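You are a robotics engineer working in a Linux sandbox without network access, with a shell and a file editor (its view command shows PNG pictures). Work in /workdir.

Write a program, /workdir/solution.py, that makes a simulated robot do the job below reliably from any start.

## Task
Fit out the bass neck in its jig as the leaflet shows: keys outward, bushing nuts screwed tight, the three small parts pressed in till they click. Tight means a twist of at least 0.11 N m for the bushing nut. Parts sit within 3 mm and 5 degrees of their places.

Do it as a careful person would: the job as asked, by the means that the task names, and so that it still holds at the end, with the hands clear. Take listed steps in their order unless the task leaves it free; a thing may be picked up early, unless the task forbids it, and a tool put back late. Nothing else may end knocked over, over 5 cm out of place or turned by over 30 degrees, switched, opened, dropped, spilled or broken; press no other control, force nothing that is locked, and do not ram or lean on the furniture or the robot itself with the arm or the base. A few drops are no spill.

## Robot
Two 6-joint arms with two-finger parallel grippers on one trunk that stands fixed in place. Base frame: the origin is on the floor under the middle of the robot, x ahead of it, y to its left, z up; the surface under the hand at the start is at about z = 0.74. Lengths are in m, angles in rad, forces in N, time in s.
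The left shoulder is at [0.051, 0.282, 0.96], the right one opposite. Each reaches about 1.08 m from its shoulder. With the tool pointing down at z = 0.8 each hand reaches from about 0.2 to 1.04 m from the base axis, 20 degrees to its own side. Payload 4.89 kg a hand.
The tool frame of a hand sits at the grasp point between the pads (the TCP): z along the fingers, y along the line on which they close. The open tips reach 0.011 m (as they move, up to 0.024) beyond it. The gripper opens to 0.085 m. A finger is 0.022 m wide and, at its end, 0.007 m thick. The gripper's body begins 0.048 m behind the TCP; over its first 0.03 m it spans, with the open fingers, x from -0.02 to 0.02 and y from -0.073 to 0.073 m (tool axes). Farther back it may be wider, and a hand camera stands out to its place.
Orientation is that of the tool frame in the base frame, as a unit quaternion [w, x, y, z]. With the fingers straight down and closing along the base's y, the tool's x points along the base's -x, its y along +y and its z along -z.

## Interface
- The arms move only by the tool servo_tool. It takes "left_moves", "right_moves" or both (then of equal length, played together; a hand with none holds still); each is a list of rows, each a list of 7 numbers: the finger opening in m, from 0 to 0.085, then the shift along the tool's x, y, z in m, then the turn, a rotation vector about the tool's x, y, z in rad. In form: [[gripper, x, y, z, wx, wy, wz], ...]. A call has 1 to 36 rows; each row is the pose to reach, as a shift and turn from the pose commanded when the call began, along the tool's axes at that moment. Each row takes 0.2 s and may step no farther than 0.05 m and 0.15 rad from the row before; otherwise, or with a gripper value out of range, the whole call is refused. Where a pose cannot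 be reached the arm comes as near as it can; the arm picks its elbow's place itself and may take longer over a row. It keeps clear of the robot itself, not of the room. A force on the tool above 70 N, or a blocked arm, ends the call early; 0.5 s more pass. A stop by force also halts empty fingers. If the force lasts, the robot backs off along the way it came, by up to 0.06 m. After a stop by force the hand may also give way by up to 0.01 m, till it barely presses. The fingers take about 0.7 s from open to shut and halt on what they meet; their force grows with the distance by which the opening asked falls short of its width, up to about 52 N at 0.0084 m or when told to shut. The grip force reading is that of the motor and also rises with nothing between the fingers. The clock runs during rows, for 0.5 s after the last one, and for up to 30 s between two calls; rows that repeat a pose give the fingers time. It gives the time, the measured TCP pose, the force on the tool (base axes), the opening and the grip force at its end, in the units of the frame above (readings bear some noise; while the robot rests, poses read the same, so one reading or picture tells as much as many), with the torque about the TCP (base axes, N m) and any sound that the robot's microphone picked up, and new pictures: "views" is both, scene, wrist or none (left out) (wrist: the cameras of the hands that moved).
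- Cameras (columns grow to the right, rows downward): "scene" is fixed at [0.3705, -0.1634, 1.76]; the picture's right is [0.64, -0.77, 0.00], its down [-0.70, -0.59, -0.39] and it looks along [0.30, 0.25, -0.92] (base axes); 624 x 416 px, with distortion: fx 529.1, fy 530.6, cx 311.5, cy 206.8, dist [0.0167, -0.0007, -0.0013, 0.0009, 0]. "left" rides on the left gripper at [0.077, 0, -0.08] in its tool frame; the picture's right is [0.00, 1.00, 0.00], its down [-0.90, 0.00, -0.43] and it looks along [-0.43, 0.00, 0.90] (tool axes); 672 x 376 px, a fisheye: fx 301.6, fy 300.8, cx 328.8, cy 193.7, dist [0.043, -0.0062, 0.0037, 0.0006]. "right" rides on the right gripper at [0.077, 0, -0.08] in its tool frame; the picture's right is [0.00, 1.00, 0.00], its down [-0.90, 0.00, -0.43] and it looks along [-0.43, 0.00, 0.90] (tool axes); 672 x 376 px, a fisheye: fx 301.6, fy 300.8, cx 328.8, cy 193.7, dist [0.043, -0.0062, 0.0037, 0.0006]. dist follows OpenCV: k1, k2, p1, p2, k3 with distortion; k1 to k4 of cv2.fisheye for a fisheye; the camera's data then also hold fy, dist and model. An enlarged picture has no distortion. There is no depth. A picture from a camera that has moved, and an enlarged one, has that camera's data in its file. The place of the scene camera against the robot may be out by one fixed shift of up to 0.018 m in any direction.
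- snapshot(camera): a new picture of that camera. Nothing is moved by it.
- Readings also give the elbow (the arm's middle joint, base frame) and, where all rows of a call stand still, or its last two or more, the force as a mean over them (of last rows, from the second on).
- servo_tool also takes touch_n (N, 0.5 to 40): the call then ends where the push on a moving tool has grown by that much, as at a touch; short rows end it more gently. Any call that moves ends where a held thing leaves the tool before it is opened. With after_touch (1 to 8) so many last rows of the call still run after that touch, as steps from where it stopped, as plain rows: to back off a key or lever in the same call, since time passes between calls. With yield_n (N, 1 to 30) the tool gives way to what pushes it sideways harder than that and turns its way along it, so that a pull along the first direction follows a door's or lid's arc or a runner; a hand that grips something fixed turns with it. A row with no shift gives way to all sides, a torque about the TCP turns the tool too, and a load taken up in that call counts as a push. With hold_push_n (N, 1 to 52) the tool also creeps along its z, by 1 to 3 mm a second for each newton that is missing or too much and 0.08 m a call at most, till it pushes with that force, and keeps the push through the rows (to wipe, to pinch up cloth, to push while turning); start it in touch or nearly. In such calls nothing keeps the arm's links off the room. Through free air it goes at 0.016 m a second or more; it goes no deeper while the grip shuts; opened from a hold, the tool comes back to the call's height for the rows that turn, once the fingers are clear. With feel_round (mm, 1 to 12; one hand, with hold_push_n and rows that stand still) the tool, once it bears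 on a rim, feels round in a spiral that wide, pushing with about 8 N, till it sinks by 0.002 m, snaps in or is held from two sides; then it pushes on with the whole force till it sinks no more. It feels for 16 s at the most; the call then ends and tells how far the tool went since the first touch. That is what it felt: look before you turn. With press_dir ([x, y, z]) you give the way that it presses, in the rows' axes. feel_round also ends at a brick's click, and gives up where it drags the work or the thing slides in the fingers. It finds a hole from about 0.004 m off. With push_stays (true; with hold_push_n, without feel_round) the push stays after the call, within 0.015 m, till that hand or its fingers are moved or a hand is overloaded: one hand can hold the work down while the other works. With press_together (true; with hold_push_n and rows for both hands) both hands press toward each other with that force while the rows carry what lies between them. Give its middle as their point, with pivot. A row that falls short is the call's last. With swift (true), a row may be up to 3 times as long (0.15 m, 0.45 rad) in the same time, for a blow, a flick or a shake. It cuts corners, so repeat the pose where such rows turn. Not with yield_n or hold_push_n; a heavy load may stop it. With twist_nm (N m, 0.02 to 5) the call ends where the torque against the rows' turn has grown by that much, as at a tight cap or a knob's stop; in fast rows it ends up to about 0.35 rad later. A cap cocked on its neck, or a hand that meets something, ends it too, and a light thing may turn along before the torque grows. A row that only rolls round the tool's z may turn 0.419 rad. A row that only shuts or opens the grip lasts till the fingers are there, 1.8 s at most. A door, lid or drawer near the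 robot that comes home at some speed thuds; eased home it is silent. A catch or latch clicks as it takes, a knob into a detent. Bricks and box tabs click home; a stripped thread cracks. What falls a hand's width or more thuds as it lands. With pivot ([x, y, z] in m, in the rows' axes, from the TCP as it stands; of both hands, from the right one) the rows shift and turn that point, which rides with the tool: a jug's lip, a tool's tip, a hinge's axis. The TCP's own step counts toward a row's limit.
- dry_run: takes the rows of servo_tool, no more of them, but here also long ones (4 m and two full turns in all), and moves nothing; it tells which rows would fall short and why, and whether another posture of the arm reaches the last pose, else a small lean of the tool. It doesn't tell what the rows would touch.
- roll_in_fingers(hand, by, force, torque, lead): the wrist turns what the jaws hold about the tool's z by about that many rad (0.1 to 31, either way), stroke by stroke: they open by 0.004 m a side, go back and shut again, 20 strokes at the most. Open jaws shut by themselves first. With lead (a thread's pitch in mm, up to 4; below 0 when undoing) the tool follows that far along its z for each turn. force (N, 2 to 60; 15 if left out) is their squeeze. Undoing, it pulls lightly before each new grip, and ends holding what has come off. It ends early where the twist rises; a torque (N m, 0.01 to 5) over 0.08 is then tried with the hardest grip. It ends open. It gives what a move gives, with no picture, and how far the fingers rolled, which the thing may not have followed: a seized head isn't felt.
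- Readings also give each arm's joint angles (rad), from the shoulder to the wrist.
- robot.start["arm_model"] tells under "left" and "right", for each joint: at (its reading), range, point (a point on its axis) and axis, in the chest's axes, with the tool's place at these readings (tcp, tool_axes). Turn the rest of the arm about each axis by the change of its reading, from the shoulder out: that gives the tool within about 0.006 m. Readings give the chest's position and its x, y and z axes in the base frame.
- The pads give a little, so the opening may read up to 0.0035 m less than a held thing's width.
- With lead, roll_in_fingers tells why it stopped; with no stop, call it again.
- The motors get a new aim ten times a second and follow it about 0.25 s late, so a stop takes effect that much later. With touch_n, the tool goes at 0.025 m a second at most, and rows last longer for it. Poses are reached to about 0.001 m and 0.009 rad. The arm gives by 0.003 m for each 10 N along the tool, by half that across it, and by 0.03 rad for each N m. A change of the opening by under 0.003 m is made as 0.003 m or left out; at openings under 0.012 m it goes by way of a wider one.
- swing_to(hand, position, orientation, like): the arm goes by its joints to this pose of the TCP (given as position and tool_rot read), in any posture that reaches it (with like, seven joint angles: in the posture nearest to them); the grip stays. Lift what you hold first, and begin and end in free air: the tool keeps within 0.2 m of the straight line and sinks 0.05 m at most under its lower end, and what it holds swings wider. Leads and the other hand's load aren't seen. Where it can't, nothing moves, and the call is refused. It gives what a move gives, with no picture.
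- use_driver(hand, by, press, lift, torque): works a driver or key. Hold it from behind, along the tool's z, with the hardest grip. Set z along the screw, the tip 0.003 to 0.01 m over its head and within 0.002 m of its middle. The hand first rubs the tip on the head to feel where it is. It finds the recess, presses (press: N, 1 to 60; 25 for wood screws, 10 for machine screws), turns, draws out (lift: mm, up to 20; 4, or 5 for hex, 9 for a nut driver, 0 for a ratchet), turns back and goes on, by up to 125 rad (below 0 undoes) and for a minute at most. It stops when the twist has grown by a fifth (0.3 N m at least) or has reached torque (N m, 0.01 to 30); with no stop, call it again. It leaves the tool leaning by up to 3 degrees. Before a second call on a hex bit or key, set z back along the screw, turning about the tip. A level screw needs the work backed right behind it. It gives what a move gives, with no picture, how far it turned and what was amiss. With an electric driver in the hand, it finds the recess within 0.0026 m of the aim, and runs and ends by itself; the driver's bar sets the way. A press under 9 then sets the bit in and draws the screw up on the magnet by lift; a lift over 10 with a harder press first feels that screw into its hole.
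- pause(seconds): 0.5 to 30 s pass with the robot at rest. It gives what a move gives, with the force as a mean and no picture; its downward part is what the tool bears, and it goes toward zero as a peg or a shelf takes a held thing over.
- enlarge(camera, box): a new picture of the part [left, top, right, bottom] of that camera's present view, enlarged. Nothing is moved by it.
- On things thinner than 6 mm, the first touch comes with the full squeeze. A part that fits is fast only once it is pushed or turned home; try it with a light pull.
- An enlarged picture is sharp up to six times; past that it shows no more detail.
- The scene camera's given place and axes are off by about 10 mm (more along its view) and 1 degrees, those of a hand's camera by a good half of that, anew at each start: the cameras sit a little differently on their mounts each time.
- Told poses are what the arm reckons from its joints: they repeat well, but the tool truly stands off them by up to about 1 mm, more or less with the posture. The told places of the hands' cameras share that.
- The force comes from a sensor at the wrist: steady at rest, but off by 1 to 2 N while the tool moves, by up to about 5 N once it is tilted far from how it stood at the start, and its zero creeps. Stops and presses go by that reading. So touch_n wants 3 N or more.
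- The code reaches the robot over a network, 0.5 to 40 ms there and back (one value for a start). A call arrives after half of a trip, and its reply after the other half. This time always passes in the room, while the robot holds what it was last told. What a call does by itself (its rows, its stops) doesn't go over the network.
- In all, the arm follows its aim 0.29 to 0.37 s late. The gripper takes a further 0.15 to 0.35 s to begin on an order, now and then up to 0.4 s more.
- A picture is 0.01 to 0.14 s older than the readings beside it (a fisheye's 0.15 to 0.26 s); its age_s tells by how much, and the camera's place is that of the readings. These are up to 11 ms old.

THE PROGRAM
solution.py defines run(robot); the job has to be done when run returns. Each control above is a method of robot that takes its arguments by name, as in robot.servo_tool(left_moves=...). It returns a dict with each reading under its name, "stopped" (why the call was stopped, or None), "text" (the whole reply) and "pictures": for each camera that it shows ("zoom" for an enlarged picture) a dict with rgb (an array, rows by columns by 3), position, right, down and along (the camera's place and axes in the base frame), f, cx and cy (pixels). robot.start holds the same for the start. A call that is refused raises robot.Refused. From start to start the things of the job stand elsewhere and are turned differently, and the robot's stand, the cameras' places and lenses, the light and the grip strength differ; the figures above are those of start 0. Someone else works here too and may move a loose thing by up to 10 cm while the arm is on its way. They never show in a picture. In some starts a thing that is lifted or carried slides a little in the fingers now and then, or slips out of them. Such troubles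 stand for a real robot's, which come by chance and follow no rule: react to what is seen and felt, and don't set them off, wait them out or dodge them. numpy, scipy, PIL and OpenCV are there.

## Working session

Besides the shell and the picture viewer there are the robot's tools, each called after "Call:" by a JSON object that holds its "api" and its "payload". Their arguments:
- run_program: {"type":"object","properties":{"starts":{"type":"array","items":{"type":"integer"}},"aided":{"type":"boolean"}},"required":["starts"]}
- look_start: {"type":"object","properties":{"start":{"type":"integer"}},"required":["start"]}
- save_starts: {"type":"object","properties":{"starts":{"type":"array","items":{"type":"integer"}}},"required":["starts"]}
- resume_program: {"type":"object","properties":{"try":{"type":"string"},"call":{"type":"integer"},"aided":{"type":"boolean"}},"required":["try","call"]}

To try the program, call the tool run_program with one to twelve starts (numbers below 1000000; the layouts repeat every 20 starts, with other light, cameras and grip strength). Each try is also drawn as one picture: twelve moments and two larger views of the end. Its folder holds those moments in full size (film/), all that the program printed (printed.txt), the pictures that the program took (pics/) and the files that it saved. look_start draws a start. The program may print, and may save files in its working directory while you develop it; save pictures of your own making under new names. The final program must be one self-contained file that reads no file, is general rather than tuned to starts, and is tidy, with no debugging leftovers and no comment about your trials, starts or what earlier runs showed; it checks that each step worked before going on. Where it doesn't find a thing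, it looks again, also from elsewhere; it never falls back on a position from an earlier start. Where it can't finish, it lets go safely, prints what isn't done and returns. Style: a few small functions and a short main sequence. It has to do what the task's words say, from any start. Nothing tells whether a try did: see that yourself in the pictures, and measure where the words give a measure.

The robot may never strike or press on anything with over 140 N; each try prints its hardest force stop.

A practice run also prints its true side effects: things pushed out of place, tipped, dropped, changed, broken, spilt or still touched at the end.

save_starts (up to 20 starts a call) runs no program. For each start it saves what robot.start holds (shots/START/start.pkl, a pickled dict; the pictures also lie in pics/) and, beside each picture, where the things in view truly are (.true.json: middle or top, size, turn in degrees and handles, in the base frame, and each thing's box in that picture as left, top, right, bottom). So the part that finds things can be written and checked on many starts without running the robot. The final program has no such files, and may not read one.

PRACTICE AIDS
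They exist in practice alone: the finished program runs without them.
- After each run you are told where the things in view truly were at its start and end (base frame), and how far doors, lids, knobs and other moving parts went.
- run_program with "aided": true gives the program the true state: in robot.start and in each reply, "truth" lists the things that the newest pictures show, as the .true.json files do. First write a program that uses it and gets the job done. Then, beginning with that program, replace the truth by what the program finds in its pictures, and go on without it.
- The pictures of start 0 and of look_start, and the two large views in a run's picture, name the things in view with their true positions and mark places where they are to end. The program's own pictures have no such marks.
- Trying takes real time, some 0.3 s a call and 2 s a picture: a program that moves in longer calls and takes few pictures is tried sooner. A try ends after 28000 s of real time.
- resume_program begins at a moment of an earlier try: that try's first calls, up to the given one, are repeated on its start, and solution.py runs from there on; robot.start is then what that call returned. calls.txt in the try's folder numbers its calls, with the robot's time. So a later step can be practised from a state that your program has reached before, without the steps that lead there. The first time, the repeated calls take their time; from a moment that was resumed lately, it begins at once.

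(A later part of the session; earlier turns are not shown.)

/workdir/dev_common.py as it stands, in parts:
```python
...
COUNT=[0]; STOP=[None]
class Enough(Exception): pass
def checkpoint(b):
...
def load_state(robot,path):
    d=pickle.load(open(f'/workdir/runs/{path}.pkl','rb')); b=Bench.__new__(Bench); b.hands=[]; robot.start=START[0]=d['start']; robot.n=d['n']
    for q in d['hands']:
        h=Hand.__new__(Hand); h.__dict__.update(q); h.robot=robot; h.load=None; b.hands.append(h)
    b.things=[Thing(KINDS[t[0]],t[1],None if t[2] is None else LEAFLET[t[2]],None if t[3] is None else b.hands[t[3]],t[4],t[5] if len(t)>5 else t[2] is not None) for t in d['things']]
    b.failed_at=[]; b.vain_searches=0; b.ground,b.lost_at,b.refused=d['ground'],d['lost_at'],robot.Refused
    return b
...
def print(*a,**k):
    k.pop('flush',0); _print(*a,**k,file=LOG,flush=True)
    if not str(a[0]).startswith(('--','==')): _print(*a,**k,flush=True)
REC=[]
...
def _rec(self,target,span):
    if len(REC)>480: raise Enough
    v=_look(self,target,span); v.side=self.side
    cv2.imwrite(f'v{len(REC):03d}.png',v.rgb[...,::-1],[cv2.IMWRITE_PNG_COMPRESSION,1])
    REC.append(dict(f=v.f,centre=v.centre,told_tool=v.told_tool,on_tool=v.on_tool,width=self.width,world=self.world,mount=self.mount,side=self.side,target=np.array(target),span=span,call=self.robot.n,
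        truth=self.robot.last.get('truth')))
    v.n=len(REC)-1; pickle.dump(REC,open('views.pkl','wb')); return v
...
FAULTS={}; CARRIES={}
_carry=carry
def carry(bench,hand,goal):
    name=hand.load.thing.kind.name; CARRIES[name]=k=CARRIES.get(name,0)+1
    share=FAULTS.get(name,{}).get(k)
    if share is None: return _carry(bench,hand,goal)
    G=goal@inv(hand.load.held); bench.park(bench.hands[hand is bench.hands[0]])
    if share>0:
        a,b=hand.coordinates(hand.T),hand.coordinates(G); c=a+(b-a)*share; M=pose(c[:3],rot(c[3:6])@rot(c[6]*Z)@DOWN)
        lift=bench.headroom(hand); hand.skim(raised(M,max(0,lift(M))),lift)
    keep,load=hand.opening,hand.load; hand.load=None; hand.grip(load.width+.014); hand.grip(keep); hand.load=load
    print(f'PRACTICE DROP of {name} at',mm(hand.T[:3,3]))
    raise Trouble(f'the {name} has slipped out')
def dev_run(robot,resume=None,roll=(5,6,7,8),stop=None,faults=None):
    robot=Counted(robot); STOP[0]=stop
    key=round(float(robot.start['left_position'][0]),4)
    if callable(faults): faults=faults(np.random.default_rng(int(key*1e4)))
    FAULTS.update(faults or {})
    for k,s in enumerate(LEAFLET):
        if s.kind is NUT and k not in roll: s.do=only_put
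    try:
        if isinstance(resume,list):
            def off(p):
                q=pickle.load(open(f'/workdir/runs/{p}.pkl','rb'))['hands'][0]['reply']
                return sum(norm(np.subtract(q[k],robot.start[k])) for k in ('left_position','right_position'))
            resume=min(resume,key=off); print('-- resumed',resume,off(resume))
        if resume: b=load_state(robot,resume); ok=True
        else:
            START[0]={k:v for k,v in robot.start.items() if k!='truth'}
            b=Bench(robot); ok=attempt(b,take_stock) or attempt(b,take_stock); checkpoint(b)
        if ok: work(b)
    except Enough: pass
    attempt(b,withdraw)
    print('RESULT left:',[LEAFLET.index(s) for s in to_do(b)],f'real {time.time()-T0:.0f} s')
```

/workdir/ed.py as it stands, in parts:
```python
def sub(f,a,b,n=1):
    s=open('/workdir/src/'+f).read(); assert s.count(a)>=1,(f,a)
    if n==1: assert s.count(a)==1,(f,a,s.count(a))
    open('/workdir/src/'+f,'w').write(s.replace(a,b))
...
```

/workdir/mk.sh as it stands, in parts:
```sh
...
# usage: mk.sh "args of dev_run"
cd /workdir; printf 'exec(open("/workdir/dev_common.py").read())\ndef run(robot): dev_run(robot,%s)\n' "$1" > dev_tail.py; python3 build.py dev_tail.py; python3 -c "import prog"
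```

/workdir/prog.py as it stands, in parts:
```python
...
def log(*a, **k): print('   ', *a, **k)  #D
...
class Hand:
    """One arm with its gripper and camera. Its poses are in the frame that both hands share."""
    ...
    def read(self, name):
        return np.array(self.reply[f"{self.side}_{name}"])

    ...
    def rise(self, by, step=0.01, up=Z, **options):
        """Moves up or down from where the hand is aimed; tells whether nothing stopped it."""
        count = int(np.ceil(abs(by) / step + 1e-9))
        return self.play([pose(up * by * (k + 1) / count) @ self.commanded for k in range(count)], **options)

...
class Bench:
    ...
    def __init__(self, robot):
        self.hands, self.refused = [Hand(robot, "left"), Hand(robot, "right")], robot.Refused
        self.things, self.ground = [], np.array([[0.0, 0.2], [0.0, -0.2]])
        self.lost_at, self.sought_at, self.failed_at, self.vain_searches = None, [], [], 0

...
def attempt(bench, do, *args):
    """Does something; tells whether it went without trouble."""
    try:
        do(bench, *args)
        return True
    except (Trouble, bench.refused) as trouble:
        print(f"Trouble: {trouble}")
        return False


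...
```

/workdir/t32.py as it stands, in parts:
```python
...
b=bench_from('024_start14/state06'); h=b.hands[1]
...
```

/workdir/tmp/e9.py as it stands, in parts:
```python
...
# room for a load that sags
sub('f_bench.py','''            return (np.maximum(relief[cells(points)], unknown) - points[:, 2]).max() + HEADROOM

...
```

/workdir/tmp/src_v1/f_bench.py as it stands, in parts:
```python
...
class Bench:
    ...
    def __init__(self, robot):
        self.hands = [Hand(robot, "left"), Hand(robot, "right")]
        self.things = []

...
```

```bash
cd /workdir && cat src/i_fit.py
```

```text
# ---------------------------------------------------------------- fitting

TIGHT = 0.16
CORNERS = level([(1, 1), (-1, -1), (1, -1), (-1, 1)], 0)
MISSES = np.r_[np.zeros((2, 3)), 0.45 * CORNERS, CORNERS] * MM


def look_again(bench, thing):
    """The thing as it lies now, or None if it has gone."""
    bench.drop(thing)
    if thing.kind is not NECK:
        margin, thing = examine(bench, [thing.kind], thing.core, thing)
        return thing if margin > 0 else None
    views = sum((look_at(bench, apply(thing.T, [x, 0, 0.02]), 0.25, 0.22, [0]) for x in (0.02, 0.2, 0.38)), [])
    others = bench.solids(thing.middle, within=0.3)
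    T = refine(views, NECK.shape, thing.T, AFLOAT, (4, 3, 2, 1, 0.6, 0.4), others)
    log("neck", f"{evidence(views, NECK.shape, T, others):.2f}", pp(T), [v.n for v in views])  #D
    if evidence(views, NECK.shape, T, others) < 0.5:
        return None
    bench.add(Thing(NECK, T))
    return bench.one(NECK)


def fitting_options(bench, thing, seat):
    """Ways to take an upright thing to a seat: their merit, the hand, the grip, and the turn about the seat's axis."""
    opening = thing.kind.hold[0] * MM + 2 * ROOM
    turns = [pose(R=rot(turn * Z)) for turn in np.radians(thing.kind.turns)]
    for hand, (worth, grip) in product(bench.hands, thing.kind.grips()):
        worth += bench.ease(hand, thing.T @ grip, opening)
        for turn in turns if worth > -np.inf else ():
            yield worth + bench.ease(hand, raised(seat @ turn @ grip, 4 * MM), opening), hand, grip, turn


def fetch(bench, step):
    """Takes a loose thing of the step's kind, ready for fitting; gives the hand and the seat in the base's frame."""
    kind, seat = step.kind, bench.one(step.base).T @ step.seat
    for _ in range(7):
        if kind is not NECK and not bench.loose([kind]):
            uncover(bench)
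        search(bench, [kind])
        if not bench.loose([kind]):
            raise Trouble(f"no loose {kind.name} is found")
        thing = look_again(bench, min(bench.loose([kind]), key=lambda thing: norm(thing.middle - seat[:3, 3])))
        if thing and kind is NECK and tilt_of(thing.T) > np.pi / 2:
            thing = turn_over(bench, thing)
        if not thing:
            continue
        options = list(fitting_options(bench, thing, seat)) if kind is NECK or tilt_of(thing.T) < UPRIGHT else []
        if kind is NECK or top(options) > -0.8 or top(options) > top(hold_options(bench, thing)) - 0.4:
            hand, grip, turn = best(options, "the neck is out of the fingers' reach")
            pick(bench, hand, thing, grip, kind.hold[0] * MM)
            if abs(hand.width - kind.hold[0] * MM) > 3 * MM:
                raise Trouble(f"the {kind.name} sits askew in the fingers")
            return hand, step.seat @ turn
        shift(bench, thing)
    raise Trouble(f"the {kind.name} does not come to stand")


def uncover(bench):
    """Moves the neck to a free place, if it is loose and lies on something."""
    if any(not neck.on_table for neck in bench.loose([NECK])):
        set_down(bench, fetch(bench, LAY_NECK)[0])


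def base_in_view(bench, view, base, near, held=()):
    """The pose of the base as one picture shows it round a point."""
    slack = np.array([2 * MM, 2 * MM, 0.01 * MM, 1e-4, 1e-4, 0.005])
    others = [*bench.solids(near, base), *held]
    return refine([view], base.kind.shape, base.T, slack, (1.5, 1, 0.6, 0.4), others, frame=pose(near))


def sight(bench, hand, base, seat):
    """Measures the load, which may have slid, and the base in one picture; gives the tool's pose that seats it."""
    kind, tool = hand.load.thing.kind, hand.T
    view, pads, T = look_between(hand, kind, tool), tool @ pose(0.016 * Z), tool @ hand.load.held
    depth, twist = (2 if kind is NECK else 0.01) * MM, 1e-4 if kind is STRING_NUT else 0.05
    slack = np.array([3 * MM, 0.5 * MM, depth, 0.01, 0.015, twist])
    tipped = [pads @ pose(R=rot(pitch * Y)) @ inv(pads) @ T for pitch in np.arange(-0.4, 0.41, 0.05)]
    slid = scan([view], kind.shape, tipped, np.arange(-0.012, 0.012, 0.5 * MM)[:, None] * tool[:3, 0])[:3]
    fits = [refine([view], kind.shape, U, slack, (1, 0.7, 0.4, 0.3), frame=pads) for _, U in [(0, T), *slid]]
    sure, T = ranked((evidence([view], kind.shape, U, reach=0.3) - 0.05 * (U is not fits[0]), U) for U in fits)[0]
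    log("sight", view.n, np.round([evidence([view], kind.shape, U, reach=0.3) for U in fits], 2), mm((inv(tool) @ T)[:3, 3] - hand.load.held[:3, 3]), mm(rotvec(inv(tool) @ T @ inv(hand.load.held))), end="")  #D
    if sure < 0.3 or not hand.holds:
        raise Trouble(f"the {kind.name} is not seen in the hand")
    hand.load.held = inv(tool) @ T
    found = base_in_view(bench, view, base, tool[:3, 3], [(kind.shape, T)])
    log("base", mm(apply(found @ inv(base.T), tool[:3, 3]) - tool[:3, 3]), f"{evidence([view], base.kind.shape, found, [(kind.shape, T)]):.2f}")  #D
    snap("sight", [view], [(kind.shape, T), (base.kind.shape, found)])  #D
    return found @ seat @ inv(hand.load.held)


def feel_rim(bench, hand, base, seat):
    """Sets the load on the rim beside its seat, and learns from that how far it stands out of the fingers."""
    aside, rim, _ = np.multiply(hand.load.thing.kind.entry, MM)
    beside = pose(base.T[:3, :3] @ [aside, aside, 0]) @ raised(sight(bench, hand, base, seat), rim)
    hand.settle(raised(beside, 0.014), within=0.6 * MM)
    if not (hand.touch_down(beside[2, 3] + 3 * MM, step=4 * MM) or hand.touch_down(beside[2, 3] - 4 * MM)):
        raise Trouble(f"the {hand.load.thing.kind.name} does not meet the rim")
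    log("rim", mm(hand.T[:3, 3] - beside[:3, 3]), hand.read("contact_force"))  #D
    hand.load.held = inv(hand.T) @ raised(hand.T @ hand.load.held, beside[2, 3] - hand.T[2, 3])


def insert(bench, step):
    """Fetches a part, puts it into its seat and lets go of it."""
    hand, seat = fetch(bench, step)
    base, thing = bench.one(step.base), hand.load.thing
    _, rim, sink = np.multiply(step.kind.entry, MM)
    hand.heard = ""
    carry(bench, hand, raised(base.T @ seat, rim + 0.02))
    feel_rim(bench, hand, base, seat)
    for miss in MISSES:
        hand.rise(8 * MM)
        goal = sight(bench, hand, base, seat) @ pose(miss)
        hand.settle(raised(goal, rim + 2 * MM))
        hand.touch_down(goal[2, 3] - 2 * MM)
        if hand.T[2, 3] < goal[2, 3] + rim - 0.6 * MM:
            hand.push(8)
        log("in", mm(hand.T[:3, 3] - goal[:3, 3]), hand.read("contact_force"))  #D
        if hand.T[2, 3] < goal[2, 3] + rim - sink and hand.holds or "snap" in hand.heard:
            thing.T, thing.step, thing.hand, thing.grip = base.T @ seat, step, hand, inv(hand.load.held)
            release(hand)
            bench.add(thing)
            return thing
    raise Trouble(f"the {step.kind.name} does not go in")


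def inspect(bench, thing):
    """Looks at a part that has been put in; gives its seat as its hand reckons it, and how high it stands over that."""
    hand, base, shape = thing.hand, bench.one(thing.step.base), thing.kind.shape
    hand.opening = thing.kind.hold[0] * MM + 2 * ROOM
    bench.go(hand, raised(thing.T @ thing.grip, 0.04))
    view, others = look_between(hand, thing.kind, thing.T @ thing.grip), bench.solids(thing.middle, thing)
    seat = base_in_view(bench, view, base, thing.middle) @ inv(base.T) @ thing.T
    turned = [seat @ pose(R=rot(turn * Z)) for turn in (np.arange(0, 1, 0.1) if thing.kind is NUT else [0])]
    T = scan([view], shape, turned, np.arange(-2, 9, 0.5)[:, None] * MM * Z, others)[0][1]
    T = refine([view], shape, T, np.array([0.4 * MM, 0.4 * MM, 3 * MM, 0.03, 0.03, 0.1]), (1, 0.6, 0.4), others)
    log("inspect", view.n, pp(inv(seat) @ T), f"{evidence([view], shape, T, others):.2f}")  #D
    snap("inspect", [view], [(shape, T)])  #D
    if evidence([view], shape, T, others) < 0.4:
        bench.drop(thing)
        raise Trouble(f"the {thing.kind.name} is not in its seat")
    return seat, T[2, 3] - seat[2, 3]


def set_head(bench, step):
    head = bench.used_for(step) or insert(bench, step)
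    if inspect(bench, head)[1] > 3.5 * MM:
        bench.drop(head)
        raise Trouble("the machine head is not down in its pocket")
    head.done = True


def screw_nut(bench, step):
    nut = bench.used_for(step) or insert(bench, step)
    seat, height = inspect(bench, nut)
    hand, goal = nut.hand, seat @ nut.grip
    hand.settle(raised(goal, 0.036))
    hand.touch_down(goal[2, 3] + max(height, 2 * MM), step=4 * MM)
    for _ in range(6):
        hand.settle(pose([*goal[:2, 3], min(hand.T[2, 3], goal[2, 3] + max(height, 2 * MM))], hand.T[:3, :3]))
        tight, height = hand.roll(31, lead=1.0, torque=TIGHT), 3 * MM
        if tight:
            break
    hand.rise(0.04)
    if inspect(bench, nut)[1] > 3.5 * MM or not tight:
        raise Trouble("the bushing nut has not come down tight")
    nut.done = True


def press(part, seat, height):
    """Presses with shut fingers, harder and harder, till the part clicks."""
    hand, crown = part.hand, apply(seat, part.kind.shape.points[:, 2].max() * Z)
    home = pose(crown + tip_reach(0) * Z, (seat @ part.grip)[:3, :3])
    hand.grip(0)
    hand.settle(raised(home, max(height, 0) + 6 * MM))
    hand.touch_down(home[2, 3] - 2 * MM)
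    for force in (20, 35, 52, 52):
        if "snap" not in hand.heard:
            hand.push(force)
            log("push", force, mm(hand.T[:3, 3] - home[:3, 3]), hand.read("contact_force"))  #D
    hand.rise(0.03)


def press_in(bench, step):
    part = bench.used_for(step) or insert(bench, step)
    if "snap" not in part.hand.heard:
        press(part, *inspect(bench, part))
    if inspect(bench, part)[1] > 3 * MM or "snap" not in part.hand.heard:
        raise Trouble(f"the {step.kind.name} has not clicked home")
    part.done = True


def heads_stand(bench):
    """Tells whether the machine heads are all seen in their pockets, and forgets those that are not."""
    views = look_round(bench, apply(bench.one(JIG).T, 0.04 * Z), 0.22)
    for head in bench.all(HEAD):
        others = bench.solids(head.middle, head)
        T = refine(views, HEAD.shape, head.T, RESTING, (1.5, 1, 0.6), others)
        log("head", f"{evidence(views, HEAD.shape, T, others):.2f}", pp(inv(head.T) @ T), [v.n for v in views])  #D
        if evidence(views, HEAD.shape, T, others) < 0.47 or gap(T, head.T)[0] > 3 * MM:
            bench.drop(head)
    return not missing(bench, [HEAD])


def hemmed_in(bench, thing):
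    return top(hold_options(bench, thing)) < -0.6


def clear_way(bench, neck):
    """Shifts the loose parts that the neck, once it is laid, would rest on or keep the fingers from."""
    for _ in range(8):
        near = [thing for thing in bench.loose(PARTS) if neck.distance([thing.middle]) < 0.06]
        bench.things.append(neck)
        blocked = [thing for thing in near if neck.distance(thing.points).min() < 4 * MM or hemmed_in(bench, thing)]
        bench.things.remove(neck)
        if not blocked:
            return True
        thing = look_again(bench, blocked[0])
        if thing and not bench.one(NECK).on_table and hemmed_in(bench, thing):
            return False
        if thing:
            shift(bench, thing)
        search(bench, PARTS)
    return False


def lower_neck(bench, hand, step):
    """Brings the holes of the neck down over the posts."""
    jig = bench.one(JIG)
    carry(bench, hand, raised(jig.T @ step.seat, 0.085))
    for miss in MISSES[:3]:
        hand.move(raised(sight(bench, hand, jig, step.seat), 0.05), step=0.02, rest=2)
        log("  load", hand.read("contact_force"), hand.read("wrist_torque"))  #D
        goal = sight(bench, hand, jig, step.seat) @ pose(2 * miss)
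        hand.settle(raised(goal, 0.045))
        hand.touch_down(goal[2, 3] - 3 * MM, step=4 * MM, force=6)
        log("neck in", mm(hand.T[:3, 3] - goal[:3, 3]), hand.read("contact_force"), hand.read("wrist_torque"))  #D
        if hand.T[2, 3] < goal[2, 3] + 2.8 * MM:
            return release(hand)
        hand.rise(goal[2, 3] + 0.075 - hand.T[2, 3])
    raise Trouble("the neck does not go over the posts")


def lay_neck(bench, step):
    seat = bench.one(JIG).T @ step.seat
    search(bench, (NECK, *PARTS))
    if missing(bench, [NECK]):
        raise Trouble("the neck is not found")
    if not (heads_stand(bench) and clear_way(bench, Thing(NECK, seat))) or missing(bench, PARTS):
        uncover(bench)
        raise Trouble("the jig is not ready for the neck")
    lower_neck(bench, fetch(bench, step)[0], step)
    bench.add(Thing(NECK, seat))
    neck = look_again(bench, bench.one(NECK))
    if not neck or gap(neck.T, seat)[0] > 2.5 * MM or gap(neck.T, seat)[1] > 0.02 or not heads_stand(bench):
        raise Trouble("the neck does not lie in its place")
    neck.T, neck.step, neck.done = levelled(neck.T, seat[2, 3]), step, True


# ---------------------------------------------------------------- the leaflet

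TRIES = 10


@dataclass(eq=False)
class Step:
    """Something to do with a thing of a kind, whose seat is a pose in the frame of the base."""
    do: object
    kind: Kind
    base: Kind
    seat: np.ndarray


def seat_at(x, y, z, yaw=0):
    return pose(np.array([x, y, z]) * MM, rot(np.radians(yaw) * Z))


LAY_NECK = Step(lay_neck, NECK, JIG, seat_at(0, 0, 32))
LEAFLET = [
    *(Step(set_head, HEAD, JIG, seat_at(x, y, 18, 180 * (y < 0))) for x, y in POSTS),
    LAY_NECK,
    *(Step(screw_nut, NUT, NECK, seat_at(x, y, 9.7)) for x, y in POSTS),
    Step(press_in, STRING_NUT, NECK, seat_at(108.5, 0, 18.2)),
    Step(press_in, COVER, NECK, seat_at(81, 0, 10.2)),
    Step(press_in, RETAINER, NECK, seat_at(52, 0, 7)),
]


def to_do(bench):
    return [step for step in LEAFLET if not any(thing.step is step and thing.done for thing in bench.things)]


def work(bench):
    """Takes the first step that is not done; after trouble, frees the hands and takes it again."""
    taken = []
    while to_do(bench) and taken.count(to_do(bench)[0]) < TRIES:
        step = to_do(bench)[0]
        taken.append(step)
        log("\n-- step", LEAFLET.index(step), step.kind.name)  #D
        if not attempt(bench, step.do, step) and not any(attempt(bench, let_go) for _ in range(3)):
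            break
        checkpoint(bench)  #D


def run(robot):
    bench = Bench(robot)
    if attempt(bench, take_stock) or attempt(bench, take_stock):
        work(bench)
    attempt(bench, withdraw)
    left = [step.kind.name for step in to_do(bench)]
    print("Not done: " + ", ".join(left) if left else "The neck is fitted out.")
```

```bash
cd /workdir && cat ed.py devrun.py pr.sh t41.py t43.py; cp -r src tmp/src_v7
```

```text
def sub(f,a,b,n=1):
    s=open('/workdir/src/'+f).read(); assert s.count(a)>=1,(f,a)
    if n==1: assert s.count(a)==1,(f,a,s.count(a))
    open('/workdir/src/'+f,'w').write(s.replace(a,b))
def between(f,a,b,new):
    s=open('/workdir/src/'+f).read(); i=s.index(a); j=s.index(b,i+1) if b else len(s)
    open('/workdir/src/'+f,'w').write(s[:i]+new+s[j:])
"dev-only helpers for runs"
import pickle, numpy as np, cv2, time
class Counted:
    def __init__(s,robot): s.__dict__.update(r=robot,n=0,start=robot.start,Refused=robot.Refused,last=robot.start)
    def __getattr__(s,name):
        f=getattr(s.r,name)
        def g(**k):
            s.n+=1; s.last=f(**k); return s.last
        return g
#!/bin/bash
# compact view of a run's log: pr.sh run [from-pattern]
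sed -e 's/\[ stopped in row [0-9]* ([a-z]* hand): the force on the tool changed.*/[touch]/' -e 's/np.float64(\([-0-9.]*\))/\1/g' /workdir/runs/$1/log.txt | grep -v '^ *\[touch\]$' | sed -n "/${2:-.}/,\$p" | cut -c1-${3:-200}
from exd import *
cv2.setNumThreads(1)
KINDS={k.name:k for k in (JIG,BOARD,NECK,*PARTS)}
def bench_at(path):
    d=pickle.load(open(f'runs/{path}.pkl','rb')); b=Bench.__new__(Bench); b.hands=[]; b.ground=d['ground']; b.failed_at=[]; b.lost_at=d['lost_at']
    b.things=[Thing(KINDS[t[0]],t[1],t[2]) for t in d['things']]
    for q in d['hands']:
        h=Hand.__new__(Hand); h.__dict__.update(q); h.load=None; h.offset=q['offset'] if 'offset' in q else np.mean(q['offsets'],0); b.hands.append(h)
    return b
if __name__=='__main__':
  if sys.argv[1]=='a':
    b=bench_at('028_start69/state06')
    for idx in ((146,147),(182,183),(148,149),(150,151),(184,185)):
        V=recorded('028_start69',idx); t0=time.time(); m,t=identify(b,V,[HEAD],V[0].target,True); print(idx,f'{m:.2f}',t and (pp(t.T),mm(t.middle)),f'{time.time()-t0:.0f}s',flush=True)
        if m>.7: print('   holds',[(round(o[0],2),o[1].side,mm(o[3]),round(o[5],2)) for o in ranked(hold_options(b,t))[:3]])
    b=bench_at('028_start69/state02'); V=recorded('028_start69',(88,89)); m,t=identify(b,V,[HEAD],V[0].target,True); print('twin',f'{m:.2f}',t and pp(t.T))
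  else:
    for st,rng,P in (('028_start70/state02',range(85,89),(.562,-.145)),('028_start70/state02',range(89,117),(.562,-.145)),('028_start70/state02',range(117,145),(.562,-.145)),('028_start69/state02',range(84,88),(.484,.226)),('028_start69/state06',range(119,146),(.484,.226))):
        b=bench_at(st); V=recorded(st.split('/')[0],rng); middle=b.one(JIG).T[:3,3]+[-.03,-.14,.01]; half=np.array([.33,.53])
        if len(V)<9: middle=np.r_[b.lost_at[:2],middle[2]]; half=np.array([.18,.18])
        print(st,rng,mm(middle))
        for k,(near,apart) in enumerate(spots(b,V,middle,half)):
            if norm(near[:2]-P)<.045:
                t0=time.time(); m,t=identify(b,V,[HEAD],near); print('  ',k,mm(near[:2]-P),f'apart {apart:.2f} -> {m:.2f}',t and (pp(t.T),mm(t.middle)),f'{time.time()-t0:.0f}s',flush=True)
                if m>.7: print('     holds',[(round(o[0],2),o[1].side,mm(o[3]),round(o[5],2)) for o in ranked(hold_options(b,t))[:3]])
import re,glob,collections,pickle,numpy as np,sys
T=collections.defaultdict(list); F=collections.defaultdict(list)
for f in sorted(glob.glob(f'runs/{sys.argv[1]}_*/log.txt')):
    try: R=pickle.load(open(f.replace('log.txt','views.pkl'),'rb'))
    except Exception: continue
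    for l in open(f):
        if m:=re.search(r"examine ([\d.]+) \('([a-z ]+)', '\[(.*)\] yaw .* tilt ([\d.]+)'\) \[(.*)\]",l):
            p=np.array(m[3].split(),float)/1e3; idx=[int(x) for x in m[5].split(',')]
            if idx[-1]>=len(R) or not any(R[i].get('truth') for i in idx): continue
            tr=[t for i in idx for t in R[i]['truth'] or [] if t['name']==m[2]]
            ok=any(np.linalg.norm(np.array(t['centre'][:2])-p[:2])<(.045 if 'head' in m[2] else .015) for t in tr)
            (T if ok else F)[m[2]].append((float(m[1]),len(idx),round(float(m[4])),f.split('/')[1][:3]+f.split('/')[1][9:]+':'+str(idx[0])))
for k in T: print(k,len(T[k]),'true low',sorted(T[k])[:9],'\n    false',len(F[k]),sorted(F[k])[-6:])
```

```bash
cd /workdir && python3 - <<'E'
from ed import *
sub('f_bench.py','''        self.hands, self.refused = [Hand(robot, "left"), Hand(robot, "right")], robot.Refused
''','''        self.hands = [Hand(robot, "left"), Hand(robot, "right")]
''')
sub('f_bench.py','''    except (Trouble, bench.refused) as trouble:
        print(f"Trouble: {trouble}")
''','''    except Exception as trouble:
        print(f"Trouble: {trouble}")
        if not isinstance(trouble, Trouble): log("CRASH", __import__("traceback").format_exc())  #D
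''')
s=open('dev_common.py').read()
s=s.replace('class Enough(Exception)','class Enough(BaseException)')
s=s.replace("b.failed_at=[]; b.vain_searches=0; b.ground,b.lost_at,b.refused=d['ground'],d['lost_at'],robot.Refused","b.failed_at=[]; b.sought_at=[]; b.vain_searches=0; b.ground,b.lost_at=d['ground'],d['lost_at']")
s=s.replace("len(REC)>480","len(REC)>CAP[0]").replace("REC=[]","REC=[]; CAP=[480]")
s=s.replace("""    if share>0:
""","""    if share>1:
        _carry(bench,hand,goal); hand.rise(-(share-1)*.017)
    elif share>0:
""")
s=s.replace("stop=None,faults=None):","stop=None,faults=None,cap=480):").replace("STOP[0]=stop","STOP[0]=stop; CAP[0]=cap")
s=s.replace("def dev_run(","""def many(rng):
    def share(): return float(rng.choice([rng.uniform(0,1),rng.uniform(.7,1),rng.uniform(1,2)]))
    return {'bushing nut':{int(k):share() for k in rng.choice(np.arange(1,8),3,replace=False)},
            'string nut':{1:share(),3:share()},'truss rod cover':{1:share(),3:share()},'string retainer':{1:share(),3:share()}}
def dev_run(""")
s=s.replace("FAULTS.update(faults or {})","FAULTS.update(faults or {}); print('-- faults',FAULTS)")
open('dev_common.py','w').write(s)
s=open('t41.py').read().replace("b.failed_at=[];","b.failed_at=[]; b.sought_at=[];"); open('t41.py','w').write(s)
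E
./mk.sh "roll=(),faults=many,cap=700"; awk 'length>120 && !/#D$/' prog.py; python3 -m pyflakes prog.py 2>&1 | head
```

```text
python3.13: No module named pyflakes
```

Call:
{"api": "run_program", "payload": {"starts": [101,119], "aided": true}}

```text
start 101: the program ran to its end; ended at 3425 s after 1382 calls; force stops 0; side effects: none; picture: runs/035_start101/film.png
truly, at the start (base frame, m): bass neck middle [0.742, -0.24, 0.752], turned -85.0 degrees; machine head middle [0.763, 0.128, 0.766], turned 165.0 degrees; machine head middle [0.475, -0.115, 0.766], turned -92.0 degrees; machine head middle [0.554, -0.455, 0.766], turned -148.0 degrees; machine head middle [0.374, -0.211, 0.766], turned 12.0 degrees; bushing nut middle [0.543, -0.026, 0.748], turned -145.0 degrees; bushing nut middle [0.631, 0.267, 0.76], turned 134.0 degrees; bushing nut middle [0.512, 0.313, 0.748], turned 36.0 degrees; bushing nut middle [0.463, 0.306, 0.748], turned -179.0 degrees; string nut middle [0.823, 0.215, 0.743], turned -65.0 degrees; truss rod cover middle [0.751, 0.208, 0.744], turned -14.0 degrees; string retainer middle [0.362, 0.329, 0.749], turned 64.0 degrees; parts board middle [0.595, 0.245, 0.749], turned -90.0 degrees; orange t-shirt middle [0.678, -0.676, 0.776], its own corners (two of the hem, then the upper outer ends) [[0.599, -0.68, 0.745], [0.671, -0.672, 0.745], [0.727, -0.774, 0.745], [0.623, -0.599, 0.745]], the middle of its top edge [0.762, -0.699, 0.749], 21% lying open
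truly, at the end (base frame, m): bass neck middle [0.612, -0.087, 0.785], turned -90.0 degrees; machine head middle [0.66, 0.128, 0.784], turned -90.0 degrees; machine head middle [0.563, 0.129, 0.784], turned 90.0 degrees; machine head middle [0.564, 0.077, 0.785], turned 90.0 degrees; machine head middle [0.66, 0.077, 0.784], turned -90.0 degrees; bushing nut middle [0.586, 0.129, 0.795], turned -180.0 degrees; bushing nut middle [0.637, 0.128, 0.795], turned 150.0 degrees; bushing nut middle [0.665, 0.177, 0.75], turned -115.0 degrees; bushing nut middle [0.463, 0.306, 0.748], turned -179.0 degrees; string nut middle [0.823, 0.215, 0.743], turned -65.0 degrees; truss rod cover middle [0.751, 0.208, 0.744], turned -14.0 degrees; string retainer middle [0.362, 0.329, 0.749], turned 64.0 degrees; clothes brush middle [0.365, -0.725, 0.818], turned -82.0 degrees; sticker roll middle [0.455, -0.74, 0.814], turned -90.0 degrees; folded orange t-shirt middle [0.407, -0.727, 0.792], turned -90.0 degrees; folded orange t-shirt middle [0.42, -0.728, 0.771], turned -89.0 degrees
Trouble: the neck does not lie in its place
PRACTICE DROP of bushing nut at [586.9 127.6 852.1]
Trouble: the bushing nut has slipped out
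PRACTICE DROP of bushing nut at [598.5  97.3 866.3]
Trouble: the bushing nut has slipped out
PRACTICE DROP of bushing nut at [624.8  81.5 867.2]
Trouble: the bushing nut has slipped out
Trouble: the bushing nut cannot be gripped
Trouble: the bushing nut cannot be gripped
Trouble: the bushing nut cannot be gripped
Trouble: the bushing nut cannot be gripped
Trouble: the bushing nut cannot be gripped
Trouble: the bushing nut cannot be gripped
Trouble: the bushing nut cannot be gripped
Trouble: the bushing nut cannot be gripped
RESULT left: [7, 8, 9, 10, 11] real 3110 s

start 119: the program ran to its end; ended at 3931 s after 1786 calls; force stops 0; side effects: none; picture: runs/035_start119/film.png
truly, at the start (base frame, m): bass neck middle [0.693, -0.236, 0.752], turned -91.0 degrees; machine head middle [0.422, -0.105, 0.766], turned -173.0 degrees; machine head middle [0.392, -0.011, 0.766], turned 177.0 degrees; machine head middle [0.392, -0.254, 0.766], turned 57.0 degrees; machine head middle [0.483, -0.341, 0.766], turned 79.0 degrees; bushing nut middle [0.397, 0.165, 0.748], turned -89.0 degrees; bushing nut middle [0.691, 0.214, 0.748], turned 100.0 degrees; bushing nut middle [0.612, 0.005, 0.75], turned 134.0 degrees; bushing nut middle [0.739, 0.073, 0.748], turned -141.0 degrees; string nut middle [0.636, 0.301, 0.754], turned 4.0 degrees; truss rod cover middle [0.546, -0.018, 0.756], turned -87.0 degrees; string retainer middle [0.324, 0.141, 0.749], turned 38.0 degrees; parts board middle [0.544, 0.248, 0.749], turned -86.0 degrees; bass body middle [0.586, 0.527, 0.767], turned -90.0 degrees; bass body leaflet middle [0.874, 0.52, 0.879], turned -90.0 degrees
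truly, at the end (base frame, m): bass neck middle [0.564, -0.088, 0.785], turned -90.0 degrees; machine head middle [0.515, 0.128, 0.784], turned 90.0 degrees; machine head middle [0.611, 0.128, 0.784], turned -90.0 degrees; machine head middle [0.611, 0.076, 0.784], turned -90.0 degrees; machine head middle [0.515, 0.076, 0.784], turned 90.0 degrees; bushing nut middle [0.538, 0.076, 0.795], turned 0.0 degrees; bushing nut middle [0.588, 0.128, 0.795], turned 61.0 degrees; bushing nut middle [0.538, 0.128, 0.795], turned 121.0 degrees; bushing nut middle [0.588, 0.076, 0.795], turned -179.0 degrees; string nut middle [0.563, -0.006, 0.796], turned 90.0 degrees; truss rod cover middle [0.563, 0.022, 0.786], turned -90.0 degrees; string retainer middle [0.563, 0.05, 0.789], turned 45.0 degrees; sticker roll middle [0.405, -0.74, 0.814], turned -90.0 degrees; clothes brush middle [0.315, -0.725, 0.818], turned -82.0 degrees; folded orange t-shirt middle [0.357, -0.727, 0.792], turned -90.0 degrees; folded orange t-shirt middle [0.37, -0.728, 0.771], turned -89.0 degrees
PRACTICE DROP of truss rod cover at [423.4 -48.1 783.8]
Trouble: the truss rod cover has slipped out
PRACTICE DROP of bushing nut at [628.4 160.8 855.6]
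Trouble: the bushing nut has slipped out
PRACTICE DROP of bushing nut at [532.9 130.1 867.6]
Trouble: the bushing nut has slipped out
Trouble: the bushing nut is not in the hand
Trouble: the bushing nut is not in the hand
Trouble: the bushing nut is not in the hand
Trouble: the bushing nut is not in the hand
Trouble: the bushing nut has slipped out
PRACTICE DROP of bushing nut at [373.3 234.4 781.2]
Trouble: the bushing nut has slipped out
PRACTICE DROP of string nut at [409.3 257.8 816.2]
Trouble: the string nut has slipped out
PRACTICE DROP of string nut at [563.7  -4.9 844.6]
Trouble: the string nut has slipped out
PRACTICE DROP of string retainer at [468.3  87.8 825.8]
Trouble: the string retainer has slipped out
PRACTICE DROP of string retainer at [563.9  50.9 868.3]
Trouble: the string retainer has slipped out
RESULT left: [] real 3499 s
```

```bash
cd /workdir && ls runs | tail -5 && ./pr.sh 035_start101 "." 190 | grep -v "^ *spot" | head -230
```

```text
032_start119
033_start101
033_start119
035_start101
035_start119
-- faults {'bushing nut': {6: 0.6881702731584646, 2: 1.5943734981158006, 5: 0.8196232097214986}, 'string nut': {1: 0.9411134762668609, 3: 0.9388625264677652}, 'truss rod cover': {1: 0.338032
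    survey 28 [26]
    big bass neck 0.82 [725.1 -52.8 740. ] yaw -85.1 tilt 0.0
    big parts board 0.69 [594.5 243.4 740. ] yaw -90.1 tilt 0.0
    examine 1.43 ('string retainer', '[360.3 327.  740.8] yaw -173.4 tilt 2.1') [54, 55]
    examine 1.16 ('machine head', '[ 378.1 -234.7  740.3] yaw 11.5 tilt 0.1') [56, 57]
    examine 1.15 ('bushing nut', '[462.5 303.8 740.8] yaw -119.3 tilt 0.6') [58, 59]
    examine 1.12 ('bushing nut', '[542.5 -28.4 740.3] yaw -145.1 tilt 1.1') [60, 61]
    examine 1.25 ('bushing nut', '[630.8 265.2 752.8] yaw -165.8 tilt 1.8') [62, 63]
    examine 1.15 ('machine head', '[ 451.4 -116.1  740.9] yaw -92.4 tilt 0.1') [64, 65]
    examine 1.13 ('machine head', '[ 540.7 -437.1  740.3] yaw -148.1 tilt 0.1') [66, 67]
    examine 1.07 ('machine head', '[768.2 148.5 739.9] yaw 167.4 tilt 0.2') [68, 69]
    examine 1.17 ('string nut', '[826.5 209.4 741.8] yaw 113.9 tilt 89.5') [70]
    examine 1.19 ('bushing nut', '[511.6 310.8 740.8] yaw 36.9 tilt 1.3') [71, 72]
    examine 1.41 ('truss rod cover', '[750.9 206.  740.7] yaw -13.5 tilt 0.3') [73, 74]
== state 0 at call 190, real 346 s, cpu 49 s, sim None
    
-- step 0 machine head
    examine 1.17 ('machine head', '[768.2 148.6 740.3] yaw 165.9 tilt 0.2') [75, 76]
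    merit -0.06 of 22
    pick left machine head 77 e 0.71 [-0.  -0.2  0. ] yaw -74
      down False [-0.4 -0.1 -0.1]
      grip 9.1 of 9.5 38.6 [ 0.   0.2 -0.2] [-0.4 -0.1 -0.1]
    sight 78 [0.68 0.68 0.58 0.63] [-0.1 -0.  -0. ] [2.5 5.3 1.1]    base [-0.  -0.3  0. ] 0.91
    rim [ 0.2 -0.2  0.3] [0.7 0.  0.2]
    sight 79 [0.63 0.62 0.62 0.6 ] [-0.4 -0.3  0. ] [0.  0.6 3.2]    base [-0.2 -0.3  0. ] 0.90
    in [ 1.   0.2 -0.1] [-1.9  1.3  8.7]
    inspect 80 [0.  0.2 1.2] yaw 0.3 tilt 0.3 0.63
== state 1 at call 232, real 400 s, cpu 51 s, sim None
    
-- step 1 machine head
    examine 1.13 ('machine head', '[ 451.3 -116.2  740.5] yaw -92.5 tilt 0.2') [81, 82]
    merit -0.17 of 20
    pick left machine head 83 e 0.59 [ 0.7 -0.1 -0. ] yaw -123
      down False [-0.5  0.1 -0.3]
      grip 9.1 of 9.5 39.2 [ 0.4  0.2 -0.3] [-0.5 -0.  -0.3]
    sight 84 [0.55 0.53 0.51 0.57] [-0.1  0.2 -0. ] [-2.2 -0.5 13. ]    base [-0.  -0.2  0. ] 0.86
    rim [-0.4 -0.1  0.8] [ 0.3 -0.2  0.3]
    sight 85 [0.5  0.57 0.53 0.52] [-0.6 -0.3  0. ] [ 5.   2.7 22.5]    base [-0.2 -0.4  0. ] 0.80
    in [-0.   0.  -0.1] [-1.3  0.7  6.6]
    inspect 86 [ 0.2  0.1 -0.8] yaw 0.3 tilt 0.6 0.66
== state 2 at call 268, real 458 s, cpu 52 s, sim None
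    
-- step 2 machine head
    examine 1.16 ('machine head', '[ 378.1 -234.6  740.3] yaw 11.2 tilt 0.0') [87, 88]
    merit -0.11 of 10
    pick right machine head 89 e 0.56 [ 0.3 -0.1  0. ] yaw 71
      down False [-0.2  0.5 -0.3]
      grip 9.1 of 9.5 38.8 [-0.2 -0.2  0.5] [-0.2  0.5 -0.3]
    sight 90 [0.59 0.59 0.46 0.5 ] [-0. -0. -0.] [-2.8  1.1 -4.8]    base [ 0.2 -0.2 -0. ] 0.72
    rim [-0.1  0.2  0.7] [ 0.2 -0.2  0.8]
    sight 91 [0.59 0.58 0.53 0.57] [ 0. -0. -0.] [ 1.7  4.9 -1.2]    base [-0.2  0.1 -0. ] 0.72
    in [ 0.  -0.1 -0.5] [-1.4  0.2  6.9]
    inspect 92 [-0.2  0.2 -0.7] yaw -0.7 tilt 0.3 0.57
== state 3 at call 312, real 515 s, cpu 53 s, sim None
    
-- step 3 machine head
    examine 1.09 ('machine head', '[ 540.8 -437.1  739.9] yaw -148.0 tilt 0.2') [93, 94]
    merit -0.17 of 10
    pick right machine head 95 e 0.62 [ 0.3  0.2 -0. ] yaw 62
      down False [ 0.4 -0.4  0.5]
      grip 9.1 of 9.5 39.1 [-0.7  0.  -0.1] [ 0.4 -0.4  0.5]
    sight 96 [0.55 0.55 0.54 0.49] [ 0.1 -0.1 -0. ] [ 6.3 -3.4 -1.2]    base [ 0.2 -0.  -0. ] 0.69
    rim [-0.2 -0.4  0.1] [-0.5 -0.1  0.3]
    sight 97 [0.55 0.55 0.55 0.53] [ 0.3 -0.1 -0. ] [2.6 5.2 1.2]    base [ 0.1 -0.2  0. ] 0.63
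    in [ 0.5  0.4 -0.3] [-1.7 -1.3  6.3]
    inspect 98 [ 0.2 -0.3  0.1] yaw 0.1 tilt 0.5 0.66
== state 4 at call 348, real 564 s, cpu 54 s, sim None
    
-- step 4 bass neck
    head 0.58 [-0.3  0.9 -0.7] yaw -0.4 tilt 0.5 [99, 100]
    head 0.63 [ 0.2  0.1 -0.6] yaw 0.9 tilt 0.6 [99, 100]
    head 0.59 [-0.4 -0.1  0.3] yaw -0.1 tilt 0.5 [99, 100]
    head 0.57 [ 0.2 -0.3 -0.2] yaw -0.6 tilt 0.5 [99, 100]
    neck 0.79 [724.6 -52.7 741.2] yaw -85.0 tilt 0.3 [101, 102, 103]
    merit -0.19 of 12
    pick right bass neck 104 e 0.79 [ 0.2 -0.5 -0. ] yaw 95
      down False [ 0.3 -0.2  0.2]
      grip 46.3 of 46.3 38.5 [-0.5  0.   0.2] [ 0.3 -0.2  0.2]
    sight 105 [0.76 0.76 0.61 0.37] [-0.9 -0.6 -1.1] [ 2.6 -8.7  2.2]    base [0.  0.1 0. ] 0.70
      load [-0.5 -0.3 -3.8] [ 0.08 -0.04  0.01]
    sight 106 [0.75 0.75 0.58 0.54] [0.3 0.5 0.2] [-1.1  0.9 -0.3]    base [0.  0.7 0. ] 0.60
    neck in [0.1 0.4 0.8] [ 0.   0.4 -2.4] [-0.02 -0.02  0.04]
    neck 0.77 [611.9 101.1 772.8] yaw -90.1 tilt 1.2 [107, 108, 109]
Trouble: the neck does not lie in its place
== state 5 at call 406, real 648 s, cpu 57 s, sim 809.1
    
-- step 4 bass neck
    head 0.65 [-1.1  0.6  0.8] yaw -0.8 tilt 0.9 [110, 111]
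    head 0.66 [ 1.  -0.2  0.6] yaw 1.7 tilt 1.1 [110, 111]
    head 0.64 [-0.3  0.2  0.9] yaw 0.4 tilt 0.1 [110, 111]
    head 0.66 [ 0.3 -0.7  0.4] yaw 0.1 tilt 0.3 [110, 111]
    neck 0.76 [611.9 101.  772.4] yaw -90.1 tilt 0.7 [112, 113, 114]
    merit -0.27 of 24
    pick right bass neck 115 e 0.72 [ 0.3  0.  -0. ] yaw 90
      down False [-0.   0.2  0.1]
      grip 46.3 of 46.3 39.3 [ 0.1 -0.1  0.3] [-0.   0.1  0.1]
    sight 116 [0.73 0.73 0.71 0.61] [-0.5  1.1 -2.1] [-10.7 -10.1  -3.8]    base [0.  0.7 0. ] 0.66
      load [-0.6  0.  -3.8] [ 0.04 -0.07  0.02]
    sight 117 [0.73 0.73 0.51 0.6 ] [-0.1  0.1 -0.5] [-0.8 -1.  -0.5]    base [0.4 1.2 0. ] 0.59
    neck in [0.  0.1 1.1] [-0.1  0.1 -2.9] [ 0.06 -0.02  0.01]
    neck 0.76 [612.1 101.3 772.8] yaw -90.2 tilt 0.7 [118, 119, 120]
    head 0.65 [-1.3  0.6  0.3] yaw -0.8 tilt 1.0 [121, 122]
    head 0.66 [ 0.7 -0.1  0.4] yaw 1.0 tilt 0.5 [121, 122]
    head 0.64 [-0.4  0.3  0.2] yaw 0.3 tilt 0.2 [121, 122]
    head 0.68 [ 0.4 -0.5 -0.2] yaw 0.2 tilt 0.3 [121, 122]
== state 6 at call 460, real 743 s, cpu 61 s, sim None
    
-- step 5 bushing nut
    examine 1.23 ('bushing nut', '[630.8 265.4 752.8] yaw 14.4 tilt 2.5') [123, 124]
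    merit -0.01 of 115
    pick left bushing nut 125 e 0.74 [-0.6 -0.2 -0. ] yaw -16
      down False [-0.3  0.4  0.1]
      grip 16.1 of 16.0 38.9 [ 0.  -0.4  0.2] [-0.3  0.4  0.1]
    sight 126 [0.75 0.74 0.75 0.7 ] [-0.1  0.2  0. ] [-3.8  8.5 -7.3]    base [ 0.1 -0.2  0. ] 0.75
    rim [0.6 0.1 0.5] [-0.5 -0.8  1. ]
    sight 127 [0.71 0.71 0.7  0.71] [-0.2 -0.  -0. ] [-1.1 -1.  -1. ]    base [ 0.  -0.2  0. ] 0.67
    in [-0.1 -0.8  5.4] [-2.3 -0.1  9.3]
    inspect 128 [-0.1 -0.6  5.9] yaw -2.1 tilt 1.1 0.55
== state 7 at call 492, real 798 s, cpu 62 s, sim None
    
-- step 6 bushing nut
    examine 1.16 ('bushing nut', '[542.8 -27.9 740.6] yaw 35.4 tilt 1.0') [129, 130]
    merit -0.03 of 46
    pick left bushing nut 131 e 0.80 [ 0.1 -0.3 -0. ] yaw 5
      down False [-0.2 -0.  -0. ]
      grip 16.1 of 16.0 39.1 [-0.4 -0.4  0.4] [-0.2 -0.   0.1]
PRACTICE DROP of bushing nut at [586.9 127.6 852.1]
Trouble: the bushing nut has slipped out
== state 8 at call 515, real 835 s, cpu 63 s, sim 1021.0
    
-- step 6 bushing nut
    survey 4 [132]
    examine 0.56 ('bushing nut', '[636.7 -29.6 802.4] yaw 178.6 tilt 109.3') [136, 137]
      more 0.33 ('bushing nut', '[650.7 -23.5 765.4] yaw 173.4 tilt 110.6') [136, 137, 138, 139]
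    examine 0.45 ('bushing nut', '[677.9 126.5 763. ] yaw 54.2 tilt 2.6') [140, 141]
      more 0.39 ('bushing nut', '[653.4 119.5 771. ] yaw -31.9 tilt 60.2') [140, 141, 142, 143]
    examine 0.53 ('bushing nut', '[532.7  77.6 776. ] yaw 142.5 tilt 98.5') [144, 145]
      more 0.34 ('bushing nut', '[532.8  77.5 777.4] yaw 143.8 tilt 99.8') [144, 145, 146, 147]
    examine 0.43 ('bushing nut', '[575.6 127.2 775.8] yaw 143.7 tilt 98.1') [148, 149]
      more 0.91 ('bushing nut', '[586.6 126.5 787.6] yaw 57.0 tilt 0.5') [148, 149, 150, 151]
    examine 1.03 ('bushing nut', '[586.7 126.5 787.4] yaw -122.6 tilt 0.4') [152, 153]
    merit -0.28 of 127
    pick left bushing nut 154 e 0.76 [-0.   0.1  0. ] yaw -33
      down False [-0.1 -0.1  0.4]
      grip 16.1 of 16.0 38.3 [-0.9 -0.8  0.2] [-0.1 -0.2  0.5]
    sight 155 [0.72 0.72 0.72 0.73] [-0.5 -0.3 -0. ] [ 2.4 -7.9  1.3]    base [-0.6 -0.3 -0. ] 0.39
    rim [ 0.1 -0.   0.3] [-0.8 -0.4  0.7]
    sight 156 [0.68 0.67 0.68 0.5 ] [-0.2  0.6  0. ] [-6.  -1.5 -0.3]    base [-0.8 -0.7  0. ] 0.64
    in [-0.2 -0.1  5.3] [-1.7 -2.4  7. ]
    inspect 157 [ 0.5 -0.   5.6] yaw 1.0 tilt 1.0 0.76
== state 9 at call 606, real 1081 s, cpu 109 s, sim None
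    
-- step 7 bushing nut
    examine 1.18 ('bushing nut', '[511.4 310.7 740.9] yaw -143.1 tilt 0.8') [158, 159]
    merit -0.28 of 320
    pick left bushing nut 160 e 0.83 [ 0.1  0.1 -0. ] yaw -83
      down False [ 0. -0.  0.]
      grip 18.5 of 18.5 38.8 [-0.9 -0.7  0.2] [-0.1 -0.   0.1]
    merit 4.25 of 89
    set down [421.6 200.2 740. ] yaw -60.0 tilt 0.0 [-0.   0.9  1.3] yaw -0 pitch 0
    examine 1.22 ('bushing nut', '[421.7 201.4 740.9] yaw 119.8 tilt 0.1') [162, 163]
    merit -0.01 of 132
    pick left bushing nut 164 e 0.72 [ 0.1  0.2 -0. ] yaw -30
      down False [ 0.4 -0.8  0.1]
      grip 16.1 of 16.0 38.2 [-1.4 -1.  -0.3] [ 0.3 -0.8  0. ]
PRACTICE DROP of bushing nut at [598.5  97.3 866.3]
Trouble: the bushing nut has slipped out
== state 10 at call 654, real 1162 s, cpu 115 s, sim 1360.6
    
-- step 7 bushing nut
    survey 4 [165]
    examine 1.10 ('bushing nut', '[598.5  98.2 787.6] yaw 0.6 tilt 1.5') [169, 170]
    examine 1.08 ('bushing nut', '[598.5  98.  787.2] yaw 0.9 tilt 0.5') [171, 172]
    merit -0.05 of 44
    pick left bushing nut 173 e 0.80 [-0.1 -0.3  0. ] yaw -89
      down False [-0.1 -0.4  0.2]
      grip 16.1 of 16.0 38.7 [-0.9 -0.6  0.1] [-0.1 -0.4  0.2]
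PRACTICE DROP of bushing nut at [624.8  81.5 867.2]
Trouble: the bushing nut has slipped out
== state 11 at call 690, real 1219 s, cpu 120 s, sim 1424.7
    
-- step 7 bushing nut
    survey 4 [174]
    examine 0.98 ('bushing nut', '[658.4 179.4 752.8] yaw -35.3 tilt 109.9') [178, 179]
    examine 0.99 ('bushing nut', '[658.3 179.  753.2] yaw -34.3 tilt 110.4') [180, 181]
Trouble: the bushing nut cannot be gripped
== state 12 at call 711, real 1260 s, cpu 128 s, sim 1468.5
    
-- step 7 bushing nut
    survey 4 [182]
    examine 0.99 ('bushing nut', '[658.5 179.  752.6] yaw -34.7 tilt 109.6') [186, 187]
    examine 0.99 ('bushing nut', '[658.3 179.3 753.2] yaw -34.4 tilt 110.2') [188, 189]
Trouble: the bushing nut cannot be gripped
== state 13 at call 732, real 1305 s, cpu 138 s, sim 1514.6
    
-- step 7 bushing nut
    survey 4 [190]
    examine 0.98 ('bushing nut', '[658.7 179.  752.1] yaw -35.7 tilt 107.9') [194, 195]
    examine 0.38 ('bushing nut', '[578.6 295.7 765.3] yaw -87.6 tilt 106.5') [196, 197]
    examine 0.49 ('bushing nut', '[608.4 366.  751.6] yaw 149.7 tilt 97.6') [198, 199]
      more 0.30 ('bushing nut', '[608.5 365.7 751. ] yaw 149.5 tilt 97.3') [198, 199, 200, 201]
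    examine 0.36 ('bushing nut', '[658.9 367.  752.1] yaw -89.0 tilt 105.3') [202, 203]
    examine 0.52 ('bushing nut', '[573.5 118.6 780.7] yaw 160.5 tilt 109.2') [204, 205]
      more 0.52 ('bushing nut', '[573.5 118.8 781.6] yaw 161.4 tilt 110.7') [204, 205, 206, 207]
    survey 28 [208]
    examine 0.98 ('bushing nut', '[658.3 179.4 752.8] yaw -35.7 tilt 109.7') [236, 237]
    examine 0.00 None []
    examine 0.45 ('bushing nut', '[668.8 402.7 752.9] yaw 158.1 tilt 100.5') [238, 239]
      more 0.37 ('bushing nut', '[655.2 402.8 753.2] yaw -31.3 tilt 100.6') [238, 239, 240, 241]
    examine 0.21 ('bushing nut', '[606.5 402.2 747.7] yaw -31.0 tilt 63.0') [242, 243]
    examine 0.00 None []
    examine 0.48 ('bushing nut', '[ 473.8 -522.9  753.3] yaw 59.4 tilt 104.6') [244, 245]
      more 0.41 ('bushing nut', '[ 474.1 -508.8  753.2] yaw -120.8 tilt 103.8') [244, 245, 246, 247]
    examine 0.46 ('bushing nut', '[525.2 436.4 751.7] yaw 138.5 tilt 101.0') [248, 249]
      more 0.32 ('bushing nut', '[524.5 429.7 752.1] yaw 143.5 tilt 101.9') [248, 249, 250, 251]
    examine 0.48 ('bushing nut', '[ 293.7 -523.   752.8] yaw 61.0 tilt 103.5') [252, 253]
      more 0.28 ('bushing nut', '[ 293.5 -523.   752.7] yaw 62.8 tilt 103.1') [252, 253, 254, 255]
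    examine 0.18 ('bushing nut', '[ 793.  -538.1  743.8] yaw -1.6 tilt 59.7') [256, 257]
    examine 0.00 None []
    examine 0.49 ('bushing nut', '[852.8 106.5 753. ] yaw -156.1 tilt 111.1') [258, 259]
      more 0.38 ('bushing nut', '[853.  106.2 753.3] yaw -156.6 tilt 112.1') [258, 259, 260, 261]
    examine 0.00 None [262]
    examine 0.48 ('bushing nut', '[531.9  74.3 775.8] yaw 155.5 tilt 100.1') [263, 264]
      more 0.39 ('bushing nut', '[517.4  70.7 776. ] yaw -30.9 tilt 101.0') [263, 264, 265, 266]
    adopt bushing nut [658.7 179.  752.1] yaw -35.7 tilt 107.9
    examine 1.00 ('bushing nut', '[658.5 179.2 752.6] yaw -35.4 tilt 108.7') [267, 268]
Trouble: the bushing nut cannot be gripped
== state 14 at call 951, real 1956 s, cpu 327 s, sim 2150.4
    
```

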